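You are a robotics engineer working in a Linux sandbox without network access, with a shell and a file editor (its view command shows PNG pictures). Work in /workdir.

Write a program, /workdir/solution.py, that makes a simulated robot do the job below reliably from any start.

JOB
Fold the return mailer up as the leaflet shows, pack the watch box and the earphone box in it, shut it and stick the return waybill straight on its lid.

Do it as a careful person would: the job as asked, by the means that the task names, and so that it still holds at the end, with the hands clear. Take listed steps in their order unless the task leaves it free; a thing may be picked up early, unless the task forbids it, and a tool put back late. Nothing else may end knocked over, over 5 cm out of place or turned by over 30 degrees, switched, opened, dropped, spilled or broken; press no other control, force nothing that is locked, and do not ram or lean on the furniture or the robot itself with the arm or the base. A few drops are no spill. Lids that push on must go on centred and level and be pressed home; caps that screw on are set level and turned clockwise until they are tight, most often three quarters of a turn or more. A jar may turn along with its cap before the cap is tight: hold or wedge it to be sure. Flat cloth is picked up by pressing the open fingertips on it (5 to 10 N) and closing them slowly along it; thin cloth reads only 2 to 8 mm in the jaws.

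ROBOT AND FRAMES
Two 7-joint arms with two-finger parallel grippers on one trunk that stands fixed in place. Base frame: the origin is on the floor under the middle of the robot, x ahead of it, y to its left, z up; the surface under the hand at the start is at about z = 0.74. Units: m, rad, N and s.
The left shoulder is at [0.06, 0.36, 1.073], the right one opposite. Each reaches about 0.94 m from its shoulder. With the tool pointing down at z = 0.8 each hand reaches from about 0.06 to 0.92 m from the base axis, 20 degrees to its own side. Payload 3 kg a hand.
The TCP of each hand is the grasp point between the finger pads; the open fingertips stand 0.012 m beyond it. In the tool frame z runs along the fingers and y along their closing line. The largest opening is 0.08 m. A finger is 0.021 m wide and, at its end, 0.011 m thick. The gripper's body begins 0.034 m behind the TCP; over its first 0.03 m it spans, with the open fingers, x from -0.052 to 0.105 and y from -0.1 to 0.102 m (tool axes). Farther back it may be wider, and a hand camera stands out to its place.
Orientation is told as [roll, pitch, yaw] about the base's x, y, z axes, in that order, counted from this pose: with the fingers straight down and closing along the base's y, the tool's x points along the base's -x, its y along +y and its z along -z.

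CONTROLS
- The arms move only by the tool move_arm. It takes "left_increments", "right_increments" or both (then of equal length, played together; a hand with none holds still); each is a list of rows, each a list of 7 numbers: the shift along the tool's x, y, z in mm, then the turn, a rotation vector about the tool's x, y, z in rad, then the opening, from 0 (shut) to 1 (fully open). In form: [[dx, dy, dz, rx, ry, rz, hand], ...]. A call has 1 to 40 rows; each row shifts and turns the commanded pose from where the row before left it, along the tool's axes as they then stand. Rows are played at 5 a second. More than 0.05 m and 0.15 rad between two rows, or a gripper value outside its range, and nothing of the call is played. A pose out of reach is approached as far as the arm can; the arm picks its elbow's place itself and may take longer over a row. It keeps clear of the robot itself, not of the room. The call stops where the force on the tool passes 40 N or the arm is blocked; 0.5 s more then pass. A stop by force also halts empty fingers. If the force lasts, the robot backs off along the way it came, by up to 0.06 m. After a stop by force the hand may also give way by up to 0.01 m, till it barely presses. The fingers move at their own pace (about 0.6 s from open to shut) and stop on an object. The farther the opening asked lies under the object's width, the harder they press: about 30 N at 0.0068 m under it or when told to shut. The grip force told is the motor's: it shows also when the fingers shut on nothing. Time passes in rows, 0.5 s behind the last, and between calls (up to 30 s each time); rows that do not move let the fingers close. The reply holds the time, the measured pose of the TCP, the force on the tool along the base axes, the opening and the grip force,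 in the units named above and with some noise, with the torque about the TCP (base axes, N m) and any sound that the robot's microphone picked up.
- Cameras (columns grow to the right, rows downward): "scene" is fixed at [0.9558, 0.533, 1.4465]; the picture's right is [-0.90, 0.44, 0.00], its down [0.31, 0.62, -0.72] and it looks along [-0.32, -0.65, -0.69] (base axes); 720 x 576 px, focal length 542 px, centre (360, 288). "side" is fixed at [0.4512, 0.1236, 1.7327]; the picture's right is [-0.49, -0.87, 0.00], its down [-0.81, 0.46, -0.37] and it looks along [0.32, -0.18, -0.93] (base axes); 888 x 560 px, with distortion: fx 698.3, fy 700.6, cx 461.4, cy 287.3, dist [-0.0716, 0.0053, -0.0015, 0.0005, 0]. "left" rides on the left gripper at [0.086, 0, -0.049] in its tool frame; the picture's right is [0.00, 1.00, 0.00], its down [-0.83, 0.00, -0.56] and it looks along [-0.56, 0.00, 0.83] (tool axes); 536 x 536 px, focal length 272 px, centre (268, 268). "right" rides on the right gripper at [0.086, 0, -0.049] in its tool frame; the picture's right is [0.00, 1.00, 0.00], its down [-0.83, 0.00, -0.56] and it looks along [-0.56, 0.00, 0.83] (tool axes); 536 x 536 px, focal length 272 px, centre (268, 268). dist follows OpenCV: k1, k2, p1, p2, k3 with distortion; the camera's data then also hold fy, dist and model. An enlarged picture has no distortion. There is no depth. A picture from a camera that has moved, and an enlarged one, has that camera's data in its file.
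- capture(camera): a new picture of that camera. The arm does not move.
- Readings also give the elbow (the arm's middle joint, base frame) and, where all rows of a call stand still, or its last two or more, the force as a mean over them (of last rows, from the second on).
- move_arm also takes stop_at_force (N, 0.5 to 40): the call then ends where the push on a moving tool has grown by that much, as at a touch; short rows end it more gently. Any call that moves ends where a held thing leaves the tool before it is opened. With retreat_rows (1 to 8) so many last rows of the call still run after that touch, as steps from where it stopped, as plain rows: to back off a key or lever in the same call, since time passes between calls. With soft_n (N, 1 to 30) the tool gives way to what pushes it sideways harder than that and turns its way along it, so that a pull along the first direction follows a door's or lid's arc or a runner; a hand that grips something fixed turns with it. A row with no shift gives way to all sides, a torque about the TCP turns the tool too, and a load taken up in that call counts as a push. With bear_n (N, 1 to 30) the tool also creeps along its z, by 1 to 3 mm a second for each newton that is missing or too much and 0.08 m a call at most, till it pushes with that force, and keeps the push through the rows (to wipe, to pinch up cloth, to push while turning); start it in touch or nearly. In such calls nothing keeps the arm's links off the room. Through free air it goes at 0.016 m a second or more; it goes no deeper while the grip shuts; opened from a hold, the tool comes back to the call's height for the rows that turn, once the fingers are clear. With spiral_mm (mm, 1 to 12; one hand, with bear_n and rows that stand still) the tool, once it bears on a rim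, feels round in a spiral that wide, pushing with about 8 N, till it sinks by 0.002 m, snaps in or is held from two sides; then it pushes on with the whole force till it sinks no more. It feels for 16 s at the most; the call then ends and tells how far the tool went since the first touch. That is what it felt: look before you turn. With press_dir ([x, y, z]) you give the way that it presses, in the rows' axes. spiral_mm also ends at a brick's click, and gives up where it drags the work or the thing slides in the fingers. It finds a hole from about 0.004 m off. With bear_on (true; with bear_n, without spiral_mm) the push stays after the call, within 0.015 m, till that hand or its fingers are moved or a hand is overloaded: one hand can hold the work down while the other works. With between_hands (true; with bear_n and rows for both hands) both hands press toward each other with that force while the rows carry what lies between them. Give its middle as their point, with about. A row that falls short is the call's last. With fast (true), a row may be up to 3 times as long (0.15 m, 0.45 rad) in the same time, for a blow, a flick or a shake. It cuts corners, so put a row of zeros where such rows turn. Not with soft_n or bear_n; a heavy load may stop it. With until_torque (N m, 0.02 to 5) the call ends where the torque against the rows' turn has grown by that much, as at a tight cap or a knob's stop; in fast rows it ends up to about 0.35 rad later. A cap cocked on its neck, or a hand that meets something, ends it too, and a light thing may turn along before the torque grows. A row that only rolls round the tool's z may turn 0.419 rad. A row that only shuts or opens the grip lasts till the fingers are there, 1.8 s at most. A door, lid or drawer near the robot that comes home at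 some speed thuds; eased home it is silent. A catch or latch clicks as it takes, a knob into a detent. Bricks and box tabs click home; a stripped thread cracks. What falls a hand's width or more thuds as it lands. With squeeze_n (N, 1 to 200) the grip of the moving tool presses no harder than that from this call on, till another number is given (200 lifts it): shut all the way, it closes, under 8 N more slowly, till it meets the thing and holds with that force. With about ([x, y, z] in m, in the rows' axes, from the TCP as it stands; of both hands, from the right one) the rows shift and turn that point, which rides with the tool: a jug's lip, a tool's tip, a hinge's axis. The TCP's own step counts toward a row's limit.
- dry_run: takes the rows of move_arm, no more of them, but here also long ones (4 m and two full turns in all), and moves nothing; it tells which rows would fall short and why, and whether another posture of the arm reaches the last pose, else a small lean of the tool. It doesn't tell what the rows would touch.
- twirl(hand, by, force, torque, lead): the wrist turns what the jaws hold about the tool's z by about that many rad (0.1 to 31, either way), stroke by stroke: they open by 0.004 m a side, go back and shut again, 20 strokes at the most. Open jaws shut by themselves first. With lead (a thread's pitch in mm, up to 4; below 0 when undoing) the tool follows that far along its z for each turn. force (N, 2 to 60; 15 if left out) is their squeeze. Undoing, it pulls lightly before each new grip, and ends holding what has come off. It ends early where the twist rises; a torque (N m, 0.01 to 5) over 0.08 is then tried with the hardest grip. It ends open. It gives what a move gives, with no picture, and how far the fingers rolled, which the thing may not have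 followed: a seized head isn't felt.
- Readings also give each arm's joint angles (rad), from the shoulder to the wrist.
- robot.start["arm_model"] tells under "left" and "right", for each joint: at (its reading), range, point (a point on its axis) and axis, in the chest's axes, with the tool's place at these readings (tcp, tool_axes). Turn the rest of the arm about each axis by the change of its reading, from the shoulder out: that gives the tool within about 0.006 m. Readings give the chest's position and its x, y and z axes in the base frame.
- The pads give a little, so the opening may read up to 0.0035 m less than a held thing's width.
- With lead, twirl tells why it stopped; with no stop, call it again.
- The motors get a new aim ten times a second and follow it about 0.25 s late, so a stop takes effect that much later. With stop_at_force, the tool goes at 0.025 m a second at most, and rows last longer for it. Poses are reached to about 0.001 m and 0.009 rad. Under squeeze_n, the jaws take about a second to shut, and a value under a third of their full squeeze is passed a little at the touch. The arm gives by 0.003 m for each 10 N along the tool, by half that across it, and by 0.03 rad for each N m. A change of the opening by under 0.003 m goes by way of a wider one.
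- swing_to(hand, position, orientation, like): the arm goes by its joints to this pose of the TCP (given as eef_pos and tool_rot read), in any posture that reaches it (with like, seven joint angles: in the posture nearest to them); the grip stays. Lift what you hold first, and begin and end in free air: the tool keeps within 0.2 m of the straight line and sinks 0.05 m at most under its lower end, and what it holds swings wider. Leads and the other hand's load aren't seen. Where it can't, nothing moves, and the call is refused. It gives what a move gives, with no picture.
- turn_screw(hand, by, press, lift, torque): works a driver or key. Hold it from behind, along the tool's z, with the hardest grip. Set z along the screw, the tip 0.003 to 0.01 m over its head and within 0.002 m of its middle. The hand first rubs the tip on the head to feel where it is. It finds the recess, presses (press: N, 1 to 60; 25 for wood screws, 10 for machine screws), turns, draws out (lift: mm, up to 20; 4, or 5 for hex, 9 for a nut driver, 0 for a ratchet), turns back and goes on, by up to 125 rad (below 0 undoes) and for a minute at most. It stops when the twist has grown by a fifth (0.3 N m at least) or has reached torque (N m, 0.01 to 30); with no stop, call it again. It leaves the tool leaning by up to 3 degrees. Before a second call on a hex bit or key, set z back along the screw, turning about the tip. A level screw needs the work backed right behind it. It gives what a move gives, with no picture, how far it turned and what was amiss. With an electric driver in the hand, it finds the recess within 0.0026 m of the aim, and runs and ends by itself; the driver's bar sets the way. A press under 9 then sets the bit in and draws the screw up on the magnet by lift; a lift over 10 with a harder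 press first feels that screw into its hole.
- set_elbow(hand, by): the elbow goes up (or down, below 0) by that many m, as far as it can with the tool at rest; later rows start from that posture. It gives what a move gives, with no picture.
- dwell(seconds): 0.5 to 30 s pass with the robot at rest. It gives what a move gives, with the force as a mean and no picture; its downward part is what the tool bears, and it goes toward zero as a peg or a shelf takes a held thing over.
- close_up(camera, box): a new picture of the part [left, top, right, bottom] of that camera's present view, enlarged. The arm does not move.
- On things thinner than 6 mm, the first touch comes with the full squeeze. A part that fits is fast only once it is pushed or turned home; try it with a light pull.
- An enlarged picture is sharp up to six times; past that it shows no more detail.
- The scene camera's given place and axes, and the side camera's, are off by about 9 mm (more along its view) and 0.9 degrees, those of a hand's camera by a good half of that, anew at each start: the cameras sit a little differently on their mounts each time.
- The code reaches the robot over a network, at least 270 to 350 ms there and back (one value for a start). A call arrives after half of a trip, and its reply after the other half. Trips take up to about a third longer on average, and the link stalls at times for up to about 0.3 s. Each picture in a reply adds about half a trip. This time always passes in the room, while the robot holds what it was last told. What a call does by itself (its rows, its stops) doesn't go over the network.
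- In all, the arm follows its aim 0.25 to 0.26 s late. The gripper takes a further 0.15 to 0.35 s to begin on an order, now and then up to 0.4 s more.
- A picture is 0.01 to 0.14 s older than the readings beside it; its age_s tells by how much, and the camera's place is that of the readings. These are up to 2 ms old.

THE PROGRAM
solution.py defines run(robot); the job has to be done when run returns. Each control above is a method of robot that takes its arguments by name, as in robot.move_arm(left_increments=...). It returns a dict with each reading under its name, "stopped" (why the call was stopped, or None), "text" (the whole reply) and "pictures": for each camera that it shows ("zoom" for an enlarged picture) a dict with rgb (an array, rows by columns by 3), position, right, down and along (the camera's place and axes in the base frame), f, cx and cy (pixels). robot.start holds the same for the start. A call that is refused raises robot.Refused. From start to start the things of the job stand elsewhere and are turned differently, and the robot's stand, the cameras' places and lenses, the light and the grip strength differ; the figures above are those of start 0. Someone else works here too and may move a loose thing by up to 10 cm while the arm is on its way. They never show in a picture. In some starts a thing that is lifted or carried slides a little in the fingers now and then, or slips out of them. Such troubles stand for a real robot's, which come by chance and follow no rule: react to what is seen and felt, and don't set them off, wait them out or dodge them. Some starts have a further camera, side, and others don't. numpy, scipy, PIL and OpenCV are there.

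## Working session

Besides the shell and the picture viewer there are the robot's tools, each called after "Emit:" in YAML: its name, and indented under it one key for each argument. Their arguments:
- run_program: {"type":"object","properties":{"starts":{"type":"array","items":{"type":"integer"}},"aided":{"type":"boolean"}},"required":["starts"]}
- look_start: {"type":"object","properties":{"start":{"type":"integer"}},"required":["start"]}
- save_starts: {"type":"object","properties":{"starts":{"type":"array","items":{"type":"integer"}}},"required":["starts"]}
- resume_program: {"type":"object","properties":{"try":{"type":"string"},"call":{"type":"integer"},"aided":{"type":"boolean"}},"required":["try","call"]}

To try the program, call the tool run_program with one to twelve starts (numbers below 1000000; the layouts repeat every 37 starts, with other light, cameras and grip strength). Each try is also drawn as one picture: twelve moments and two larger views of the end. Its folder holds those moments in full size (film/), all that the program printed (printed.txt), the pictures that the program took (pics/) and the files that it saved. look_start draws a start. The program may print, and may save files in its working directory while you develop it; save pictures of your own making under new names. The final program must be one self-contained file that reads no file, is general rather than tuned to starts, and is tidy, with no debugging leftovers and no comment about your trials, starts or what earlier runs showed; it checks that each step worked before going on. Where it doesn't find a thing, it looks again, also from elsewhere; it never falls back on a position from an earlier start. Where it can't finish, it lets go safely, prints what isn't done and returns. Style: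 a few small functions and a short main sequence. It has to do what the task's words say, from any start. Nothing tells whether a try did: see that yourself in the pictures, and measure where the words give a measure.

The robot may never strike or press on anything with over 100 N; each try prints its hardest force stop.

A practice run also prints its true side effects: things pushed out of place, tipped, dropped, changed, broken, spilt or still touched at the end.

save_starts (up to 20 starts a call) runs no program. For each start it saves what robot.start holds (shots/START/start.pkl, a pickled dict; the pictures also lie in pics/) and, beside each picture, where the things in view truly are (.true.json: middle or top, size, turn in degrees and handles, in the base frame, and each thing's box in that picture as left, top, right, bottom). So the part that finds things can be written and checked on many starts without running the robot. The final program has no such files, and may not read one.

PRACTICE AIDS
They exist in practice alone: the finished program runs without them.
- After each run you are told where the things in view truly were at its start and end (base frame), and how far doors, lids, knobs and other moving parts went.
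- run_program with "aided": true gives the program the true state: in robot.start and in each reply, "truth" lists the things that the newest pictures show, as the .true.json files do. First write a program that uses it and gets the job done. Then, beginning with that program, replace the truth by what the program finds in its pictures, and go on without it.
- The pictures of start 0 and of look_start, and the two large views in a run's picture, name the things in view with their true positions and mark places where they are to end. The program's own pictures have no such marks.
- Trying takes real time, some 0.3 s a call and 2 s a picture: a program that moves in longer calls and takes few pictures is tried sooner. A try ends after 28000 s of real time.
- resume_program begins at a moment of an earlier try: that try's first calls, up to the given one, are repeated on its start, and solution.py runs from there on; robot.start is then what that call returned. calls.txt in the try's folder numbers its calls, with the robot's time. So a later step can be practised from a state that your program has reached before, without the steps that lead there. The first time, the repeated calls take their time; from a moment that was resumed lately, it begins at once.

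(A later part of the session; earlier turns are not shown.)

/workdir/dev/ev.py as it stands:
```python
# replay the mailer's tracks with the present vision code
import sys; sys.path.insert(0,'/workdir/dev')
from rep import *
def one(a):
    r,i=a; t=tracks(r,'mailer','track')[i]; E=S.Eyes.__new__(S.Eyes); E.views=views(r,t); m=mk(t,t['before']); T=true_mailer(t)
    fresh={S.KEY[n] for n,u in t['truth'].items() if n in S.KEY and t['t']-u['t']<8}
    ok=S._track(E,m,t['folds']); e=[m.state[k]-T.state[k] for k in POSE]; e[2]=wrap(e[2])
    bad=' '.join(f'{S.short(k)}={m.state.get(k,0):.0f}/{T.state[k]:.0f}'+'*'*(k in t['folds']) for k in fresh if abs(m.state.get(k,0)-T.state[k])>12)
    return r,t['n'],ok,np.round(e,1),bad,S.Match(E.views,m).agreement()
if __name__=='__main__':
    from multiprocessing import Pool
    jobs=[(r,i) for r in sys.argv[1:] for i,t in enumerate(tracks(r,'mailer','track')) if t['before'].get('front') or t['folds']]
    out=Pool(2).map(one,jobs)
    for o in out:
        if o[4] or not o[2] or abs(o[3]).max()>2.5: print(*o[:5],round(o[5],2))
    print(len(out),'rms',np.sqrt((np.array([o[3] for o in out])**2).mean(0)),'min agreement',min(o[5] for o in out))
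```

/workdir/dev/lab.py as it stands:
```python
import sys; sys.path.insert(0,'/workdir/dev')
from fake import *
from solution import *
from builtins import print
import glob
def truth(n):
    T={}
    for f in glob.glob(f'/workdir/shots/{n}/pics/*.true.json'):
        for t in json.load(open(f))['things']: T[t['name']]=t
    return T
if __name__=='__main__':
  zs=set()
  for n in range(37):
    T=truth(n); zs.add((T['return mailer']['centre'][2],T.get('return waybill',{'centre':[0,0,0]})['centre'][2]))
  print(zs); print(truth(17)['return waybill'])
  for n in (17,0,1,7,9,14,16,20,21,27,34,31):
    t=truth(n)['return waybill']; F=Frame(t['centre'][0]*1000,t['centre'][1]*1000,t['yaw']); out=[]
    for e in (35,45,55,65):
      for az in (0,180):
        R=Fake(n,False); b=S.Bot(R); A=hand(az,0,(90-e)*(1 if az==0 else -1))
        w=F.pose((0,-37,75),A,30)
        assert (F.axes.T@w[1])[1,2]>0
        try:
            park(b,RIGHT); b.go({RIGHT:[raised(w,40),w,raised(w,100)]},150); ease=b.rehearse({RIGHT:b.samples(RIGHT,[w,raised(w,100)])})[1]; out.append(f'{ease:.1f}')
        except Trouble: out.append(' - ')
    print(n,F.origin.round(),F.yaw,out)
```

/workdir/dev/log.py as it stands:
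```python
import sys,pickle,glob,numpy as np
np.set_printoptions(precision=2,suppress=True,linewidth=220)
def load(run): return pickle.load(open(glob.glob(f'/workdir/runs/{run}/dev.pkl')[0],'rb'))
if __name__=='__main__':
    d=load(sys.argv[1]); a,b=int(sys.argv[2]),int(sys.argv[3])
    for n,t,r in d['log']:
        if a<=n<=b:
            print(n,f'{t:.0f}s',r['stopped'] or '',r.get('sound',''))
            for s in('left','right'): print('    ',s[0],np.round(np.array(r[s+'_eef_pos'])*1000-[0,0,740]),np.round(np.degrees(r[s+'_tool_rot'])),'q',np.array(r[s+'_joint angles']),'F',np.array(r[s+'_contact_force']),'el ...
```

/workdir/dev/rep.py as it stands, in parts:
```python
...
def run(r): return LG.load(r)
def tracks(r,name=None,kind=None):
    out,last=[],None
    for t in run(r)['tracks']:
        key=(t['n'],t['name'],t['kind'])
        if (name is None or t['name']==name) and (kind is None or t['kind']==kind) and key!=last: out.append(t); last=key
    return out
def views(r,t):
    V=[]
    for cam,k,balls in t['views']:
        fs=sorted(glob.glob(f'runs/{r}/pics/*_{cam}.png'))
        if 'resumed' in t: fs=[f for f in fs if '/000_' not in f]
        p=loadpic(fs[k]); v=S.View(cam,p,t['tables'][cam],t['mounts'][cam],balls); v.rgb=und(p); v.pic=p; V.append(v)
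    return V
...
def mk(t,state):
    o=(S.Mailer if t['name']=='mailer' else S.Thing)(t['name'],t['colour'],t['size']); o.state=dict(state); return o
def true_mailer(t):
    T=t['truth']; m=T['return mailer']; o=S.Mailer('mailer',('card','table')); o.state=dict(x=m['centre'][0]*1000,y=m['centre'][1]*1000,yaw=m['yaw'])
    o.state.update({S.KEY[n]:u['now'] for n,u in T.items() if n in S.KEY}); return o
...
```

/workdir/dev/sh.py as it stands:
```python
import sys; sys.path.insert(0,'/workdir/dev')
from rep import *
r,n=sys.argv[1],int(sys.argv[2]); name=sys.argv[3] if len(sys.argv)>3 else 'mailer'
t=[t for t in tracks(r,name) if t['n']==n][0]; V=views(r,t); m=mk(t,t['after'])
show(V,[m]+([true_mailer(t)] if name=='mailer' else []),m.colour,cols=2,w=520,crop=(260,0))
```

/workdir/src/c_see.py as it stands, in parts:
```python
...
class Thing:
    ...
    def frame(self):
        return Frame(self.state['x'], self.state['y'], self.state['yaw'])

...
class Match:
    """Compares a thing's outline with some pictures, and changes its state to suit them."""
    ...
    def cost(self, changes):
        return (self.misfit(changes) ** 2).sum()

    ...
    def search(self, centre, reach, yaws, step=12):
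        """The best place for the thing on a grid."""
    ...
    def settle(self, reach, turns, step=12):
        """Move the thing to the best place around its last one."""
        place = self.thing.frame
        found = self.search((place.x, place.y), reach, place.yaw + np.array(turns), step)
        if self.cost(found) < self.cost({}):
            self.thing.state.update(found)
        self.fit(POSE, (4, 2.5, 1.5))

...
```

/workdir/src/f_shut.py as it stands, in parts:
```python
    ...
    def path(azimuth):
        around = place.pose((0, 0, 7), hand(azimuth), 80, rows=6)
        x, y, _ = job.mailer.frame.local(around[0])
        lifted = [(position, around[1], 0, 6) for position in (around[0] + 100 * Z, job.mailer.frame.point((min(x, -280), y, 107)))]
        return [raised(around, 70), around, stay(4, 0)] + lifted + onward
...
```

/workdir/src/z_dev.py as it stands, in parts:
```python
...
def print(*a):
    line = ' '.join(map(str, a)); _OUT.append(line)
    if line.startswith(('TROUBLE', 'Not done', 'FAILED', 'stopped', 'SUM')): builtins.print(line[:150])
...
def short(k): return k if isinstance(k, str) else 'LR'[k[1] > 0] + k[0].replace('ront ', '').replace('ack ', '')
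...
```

```bash
cd /workdir; cat > dev/mv.py <<'E'
import sys,numpy as np
from log import load
np.set_printoptions(precision=0,suppress=True,linewidth=220)
d=load(sys.argv[1]); a,b=int(sys.argv[2]),int(sys.argv[3]); name=sys.argv[4] if len(sys.argv)>4 else 'return mailer'
for n,t,r in d['log']:
    if a<=n<=b:
        T=[u for u in r.get('truth') or [] if u['name']==name]
        print(n,f'{t:.0f}s',r['call'],*[(np.array(r[s+'_eef_pos'])*1000-[0,0,740],np.degrees(r[s+'_tool_rot']),round(np.linalg.norm(r[s+'_contact_force']))) for s in('left','right')],*[(np.array(u['centre'])*1000,u['yaw']) for u in T])
E
python3 dev/mv.py 066_start9 340 371 | sed 's/array//g'; cat dev/rep.py
```

```text
340 904s move_arm (([546., 270., 270.]), ([  0., -12., -90.]), 1) (([ 546., -370.,  271.]), ([  0., -12.,  90.]), 2) (([505., -47., 741.]), -90.0)
345 916s move_arm (([812.,  50.,  72.]), ([  0., -12.,  -0.]), 0) (([ 546., -370.,  270.]), ([  0., -12.,  90.]), 0) (([505., -47., 741.]), -90.0)
346 917s swing_to (([812.,  51.,  72.]), ([  0., -12.,   0.]), 1) (([ 546., -370.,  270.]), ([  0., -12.,  90.]), 0) (([505., -47., 741.]), -90.0)
347 919s swing_to (([814.,  52.,  72.]), ([  0., -12.,   0.]), 1) (([ 546., -370.,  270.]), ([  0., -12.,  90.]), 1) (([504., -47., 741.]), -89.0)
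352 930s move_arm (([751.,  76., 109.]), ([  0., -12.,   0.]), 1) (([ 546., -370.,  271.]), ([  0., -12.,  90.]), 1) (([468., -53., 741.]), -77.0)
353 935s move_arm (([544., 273., 270.]), ([ -0., -12., -90.]), 1) (([ 546., -370.,  270.]), ([  0., -12.,  90.]), 1) (([468., -53., 741.]), -77.0)
358 944s move_arm (([758.,  69.,  90.]), ([  0.,   0., -21.]), 1) (([ 546., -370.,  270.]), ([  0., -12.,  90.]), 1) (([468., -53., 741.]), -77.0)
363 951s move_arm (([758.,  70.,  19.]), ([  0.,   0., -21.]), 1) (([ 546., -370.,  270.]), ([  0., -12.,  90.]), 0) (([468., -53., 741.]), -77.0)
364 954s move_arm (([758., 236., 106.]), ([  0.,   0., -21.]), 1) (([ 546., -370.,  270.]), ([  0., -12.,  90.]), 1) (([468., -53., 741.]), -77.0)
365 957s move_arm (([476., 235., 119.]), ([-0.,  0.,  0.]), 2) (([ 546., -370.,  270.]), ([  0., -12.,  90.]), 1) (([468., -53., 741.]), -77.0)
366 958s swing_to (([474., 234., 119.]), ([-0.,  0., -0.]), 1) (([ 546., -370.,  270.]), ([  0., -12.,  90.]), 0) (([468., -53., 741.]), -77.0)
371 965s move_arm (([474., 234., 199.]), ([-0.,  0.,  0.]), 1) (([ 546., -370.,  270.]), ([  0., -12.,  90.]), 0) (([468., -53., 741.]), -77.0)
# replay of recorded looks
import sys,os; sys.path.insert(0,'/workdir/dev'); os.chdir('/workdir')
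from lab import *
import log as LG, time
from functools import lru_cache
def loadpic(f):
    p=json.load(open(f[:-4]+'.json')); p['rgb']=cv2.imread(f)[...,::-1].copy(); return p
def und(p):
    if 'dist' in p:
        K=lambda fy:np.array([[p['f'],0,p['cx']],[0,fy,p['cy']],[0,0,1]]); return cv2.undistort(p['rgb'],K(p['fy']),np.array(p['dist']),None,K(p['f']))
    return p['rgb']
@lru_cache(None)
def run(r): return LG.load(r)
def tracks(r,name=None,kind=None):
    out,last=[],None
    for t in run(r)['tracks']:
        key=(t['n'],t['name'],t['kind'])
        if (name is None or t['name']==name) and (kind is None or t['kind']==kind) and key!=last: out.append(t); last=key
    return out
def views(r,t):
    V=[]
    for cam,k,balls in t['views']:
        fs=sorted(glob.glob(f'runs/{r}/pics/*_{cam}.png'))
        if 'resumed' in t: fs=[f for f in fs if '/000_' not in f]
        p=loadpic(fs[k]); v=S.View(cam,p,t['tables'][cam],t['mounts'][cam],balls); v.rgb=und(p); v.pic=p; V.append(v)
    return V
def thing(t,which='after'):
    return (S.Mailer if t['name']=='mailer' else S.Thing)(t['name'],t['colour'],t['size'],**{k:v for k,v in t[which].items() if isinstance(k,str)}).__class__ and mk(t,t[which])
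def mk(t,state):
    o=(S.Mailer if t['name']=='mailer' else S.Thing)(t['name'],t['colour'],t['size']); o.state=dict(state); return o
def true_mailer(t):
    T=t['truth']; m=T['return mailer']; o=S.Mailer('mailer',('card','table')); o.state=dict(x=m['centre'][0]*1000,y=m['centre'][1]*1000,yaw=m['yaw'])
    o.state.update({S.KEY[n]:u['now'] for n,u in T.items() if n in S.KEY}); return o
def show(V,things,colour=None,cols=4,w=480,out='/tmp/m.png',crop=None):
    ims=[]
    for v,th in zip(V,things if isinstance(things[0],list) else [things]*len(V)):
        im=v.rgb[...,::-1].copy()
        if colour: e=v.evidence(colour); im=(im*.7+np.where(e[...,None]>0,(0,40,76),np.where(e[...,None]<0,(76,0,0),0))).astype('u1')
        x0=y0=0; k=w/im.shape[1]
        if crop:
            c=v.project(th[0].frame.point((0,crop[1],50))[None])[0]; z=v.local(th[0].frame.point((0,crop[1],50))[None])[0,2]; r=v.focal*crop[0]/z; x0,y0=c-r; k=w/2/r
        im=cv2.warpAffine(im,np.array([[k,0,-x0*k],[0,k,-y0*k]]),(w,w),flags=cv2.INTER_CUBIC if k>1 else cv2.INTER_AREA)
        for t,col in zip(th,((0,255,255),(255,0,255),(255,255,0))):
            for s in (t.solids() if not getattr(t,'hide',0) else []):
                cv2.polylines(im,[cv2.convexHull(((v.project(s)-(x0,y0))*k*16).round().astype('i4'))],True,col,1,cv2.LINE_AA,4)
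        ims.append(im)
    ims+=[0*ims[0]]*(-len(ims)%cols); cv2.imwrite(out,np.vstack([np.hstack(ims[i:i+cols]) for i in range(0,len(ims),cols)]))
```

View /workdir/runs/066_start21/film.png

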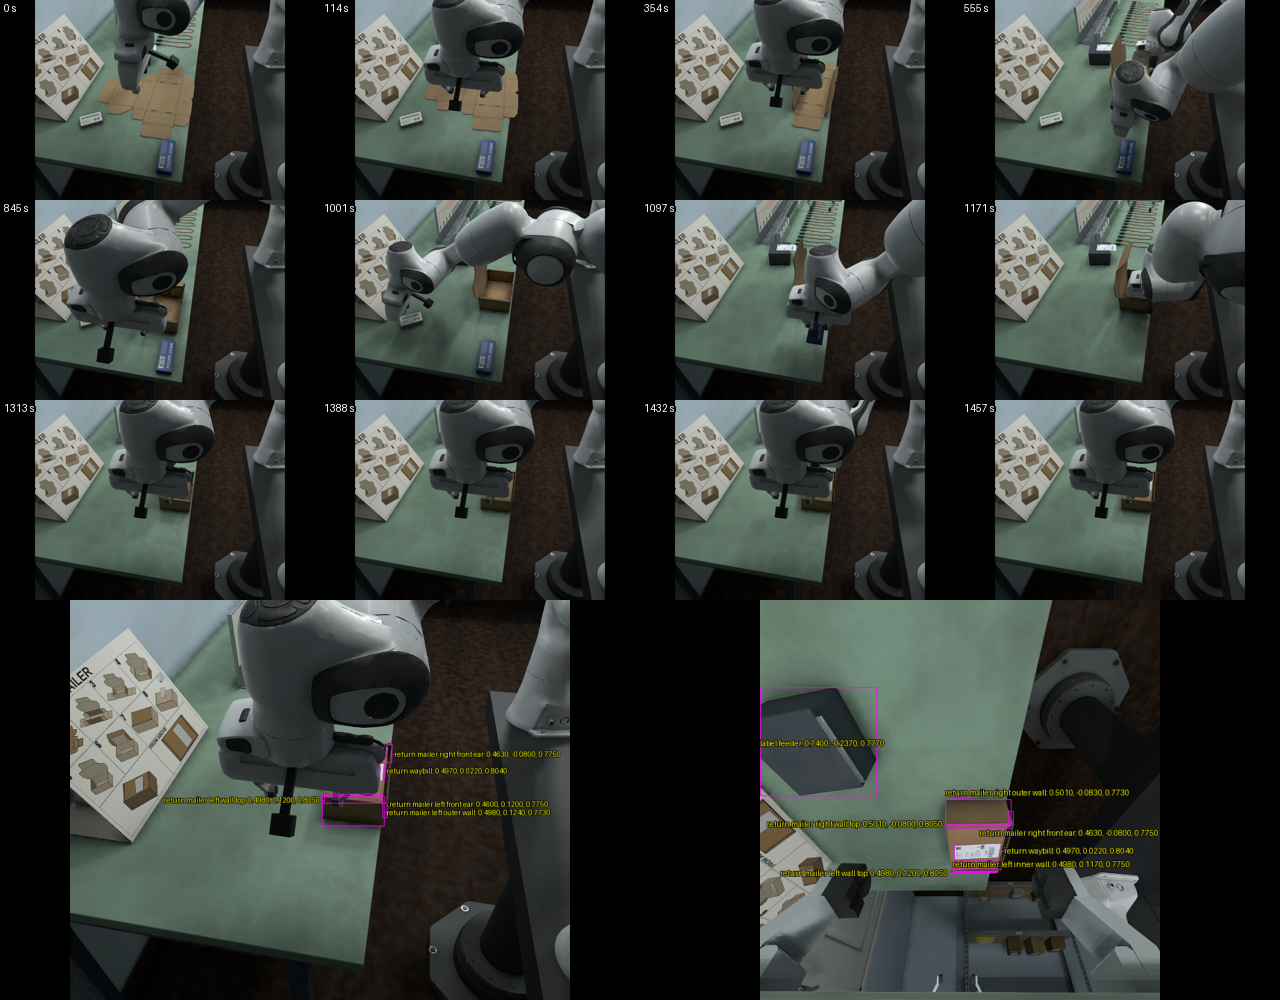

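```bash
cd /workdir; cat > dev/t1.py <<'E'
from rep import *
r='066_start21'
T=[t for t in run(r)['tracks'] if t['kind']=='lab']
rows=[]
for t in T[1:4]:
    V=views(r,t); rows.append(np.hstack([cv2.resize(v.rgb[...,::-1],(int(v.rgb.shape[1]*380/v.rgb.shape[0]),380),interpolation=cv2.INTER_AREA) for v in V])); print([v.camera for v in V], t['tcp'][0])
cv2.imwrite('/tmp/m.png',np.vstack(rows))
import pickle
L=pickle.load(open('dev/layouts.pkl','rb')); print(type(L), L[0] if not isinstance(L,dict) else list(L.items())[0])
E
python3 dev/t1.py; cat dev/d.py | head -60
```

```text
['scene', 'right', 'left', 'side'] [ 648.1 -253.5 1007.3]
['scene', 'right', 'left', 'side'] [503.   19.2 935.9]
['scene', 'right', 'left', 'side'] [426.4  18.2 917.6]
<class 'dict'> (0, {'es': [np.float64(485.5), np.float64(486.5), np.float64(477.5), np.float64(485.5)], 'label': (744.0, -408.0, -79.0), 'mailer': (680.0, -90.0, 127.0), 'watch': (600.0, 166.0, 156.0), 'ear': (859.0, 243.0, -158.0)})
import sys; sys.path.insert(0,'/workdir/dev')
from dry import *
S.Eyes.share=lambda *a:0
def one(n): return dry(n,first=int(sys.argv[1]),last=int(sys.argv[2]),verbose=int(sys.argv[3]))
from multiprocessing import Pool
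for r in Pool(2).imap(one,[int(a) for a in sys.argv[4:]] or range(37)): print(r,flush=True)
```

View /tmp/m.png

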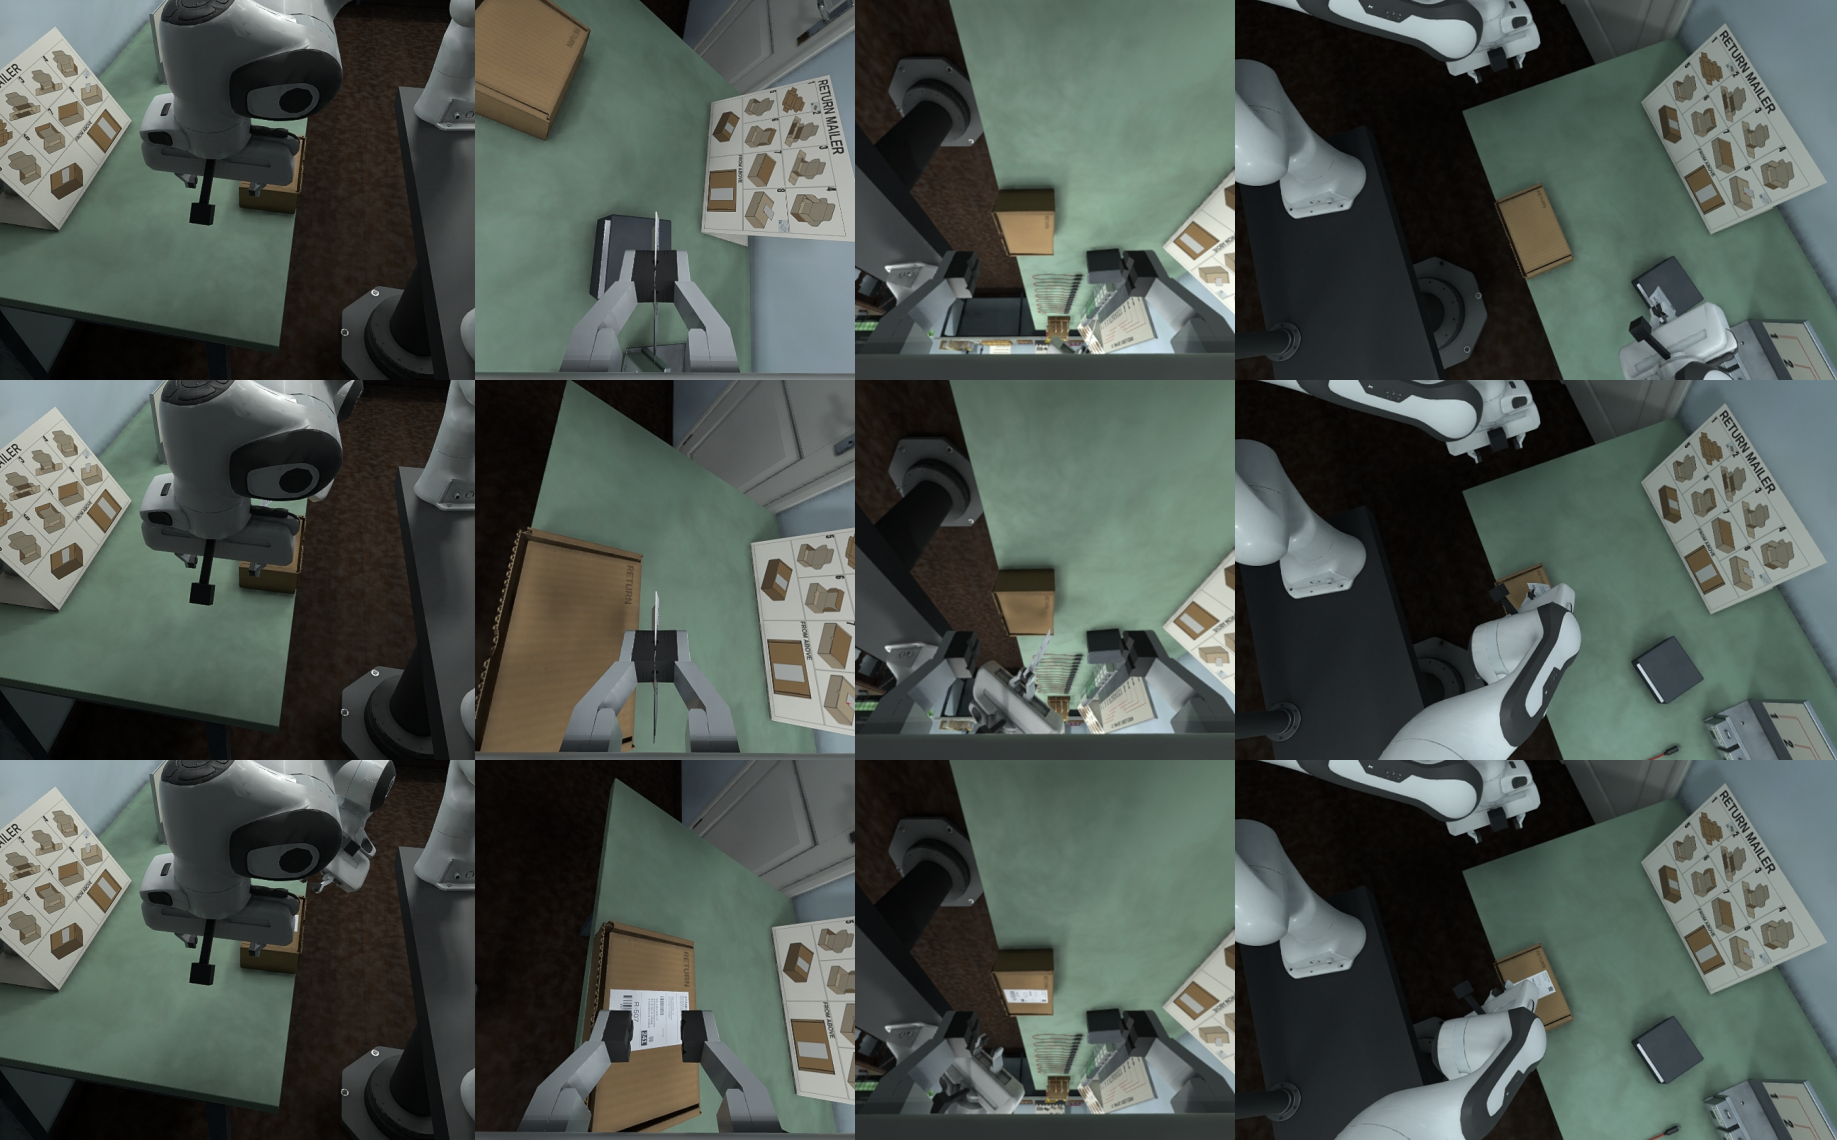

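```bash
cd /workdir; python3 dev/sh.py 066_start21 235 2>&1 | tail -3; python3 - <<'E'
import sys; sys.path.insert(0,'/workdir/dev')
from rep import *
for t in tracks('066_start21','mailer'):
    if 225<t['n']<250: print(t['n'],t['kind'],{S.short(k):round(v) for k,v in t['before'].items()},'->',{S.short(k):round(v) for k,v in t['after'].items()})
E
```

```text
    t=[t for t in tracks(r,name) if t['n']==n][0]; V=views(r,t); m=mk(t,t['after'])
      ~~~~~~~~~~~~~~~~~~~~~~~~~~~~~~~~~~~~~~~~^^^
IndexError: list index out of range
238 track {'x': 518, 'y': -16, 'yaw': -91, 'front': 89, 'back': 72, 'lid': 1, 'Lfear': 90, 'Lbear': 90, 'Louter': 90, 'Ltop': 81, 'Linner': 98} -> {'x': 496, 'y': -18, 'yaw': -81, 'front': 101, 'back': 43, 'lid': 48, 'Lfear': 90, 'Lbear': 97, 'Louter': 91, 'Ltop': 81, 'Linner': 98}
245 track {'x': 518, 'y': -14, 'yaw': -92, 'front': 101, 'back': 84, 'lid': 0, 'Lfear': 90, 'Lbear': 97, 'Louter': 91, 'Ltop': 81, 'Linner': 98} -> {'x': 518, 'y': -16, 'yaw': -91, 'front': 88, 'back': 83, 'lid': 3, 'Lfear': 90, 'Lbear': 97, 'Louter': 89, 'Ltop': 81, 'Linner': 98}
```

```bash
cd /workdir; python3 dev/sh.py 066_start21 238; python3 - <<'E'
import sys; sys.path.insert(0,'/workdir/dev')
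from rep import *
r='066_start21'; t=[t for t in tracks(r,'mailer') if t['n']==238][0]; V=views(r,t); m=mk(t,t['before']); M=S.Match(V,m)
print(M.cost({}), M.cost(true_mailer(t).state), M.cost(t['after']))
f=M.search((m.frame.x,m.frame.y),(132,132),m.frame.yaw+np.arange(-40,41,10)); print(f,M.cost(f))
M.settle((132,132),range(-40,41,10)); print(m.state, M.cost({}))
E
time python3 dev/ev.py 066_start21 066_start2 066_start17 066_start9 066_start14 066_start0 | cut -c1-150
```

```text
911.50745 450.0432 586.7792
{'x': np.float64(482.2727751347106), 'y': np.float64(-51.906711796317026), 'yaw': -71.27875783028729} 842.7882
{'x': np.float64(478.55099507757586), 'y': np.float64(-27.42862936545664), 'yaw': np.float64(-75.69771573701964), 'front': np.float64(88.61109970348119), 'back': np.float64(71.63057167423497), 'lid': np.float64(1.4910087819567162), ('front ear', -1): 90, ('back ear', -1): 90, ('outer', -1): 90, ('top', -1): 81, ('inner', -1): 98} 763.4044
066_start21 238 True [-21.8  -4.5  11.2] front=101/88 lid=48/0 back=43/84 0.89
066_start21 328 True [ 0.7 -0.8  0.8] Rtop=36/52 Rinner=69/56 0.95
066_start21 339 True [ 0.3 -1.5  0.2] Rinner=70/56 0.95
066_start21 497 True [ 1.9 -2.3  1.3] Rwing=106/93 0.91
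066_start21 506 True [ 3.4 -1.7  3. ] Rwing=106/87 0.92
066_start21 562 True [-2.8 -1.4  0.1]  0.97
066_start2 320 True [0.3 0.4 0.1] Rtop=36/52 Rinner=70/50 0.97
066_start2 364 True [ 0.1 -1.7 -0. ] Rtop=77/50 Rinner=95/64 0.98
066_start2 515 True [-0.1 -1.9  0.3] Rwing=99/86 0.96
066_start2 537 True [ 0.3 -1.2 -0.2] Rtop=54/41 0.96
066_start2 552 True [-0.8 -0.7  0.4] Rtop=54/40 0.96
066_start2 568 True [-0.4 -0.5 -0.3] Rtop=53/40 0.96
066_start17 310 True [-0.1  1.1  0.2] Rtop=37/53 Rinner=70/47 0.97
066_start17 343 True [0.2 0.9 0.2] Rtop=38/53 Rinner=71/52 0.97
066_start9 299 True [-0.   0.9 -0.4] Rtop=35/52 Rinner=68/49 0.97
066_start9 337 True [ 0.7  2.7 -0.6]  0.97
066_start9 376 True [-1.2 -5.3 -0.4] Rtop=80/50 Rinner=98/64 0.98
066_start14 228 True [-1.   0.   0.8] Ltop=81/49 Linner=98/63 0.97
066_start14 316 True [ 0.2  1.4 -0.3] Rbear=81/69 0.98
066_start14 326 True [-0.   1.7 -0.4] Rbear=81/69 0.98
066_start14 337 True [ 0.4  1.8 -0.3] Rbear=81/69 0.98
131 rms [2.06 1.1  1.08] min agreement 0.889237
real	2m46.015s
user	5m1.149s
sys	0m12.732s
```

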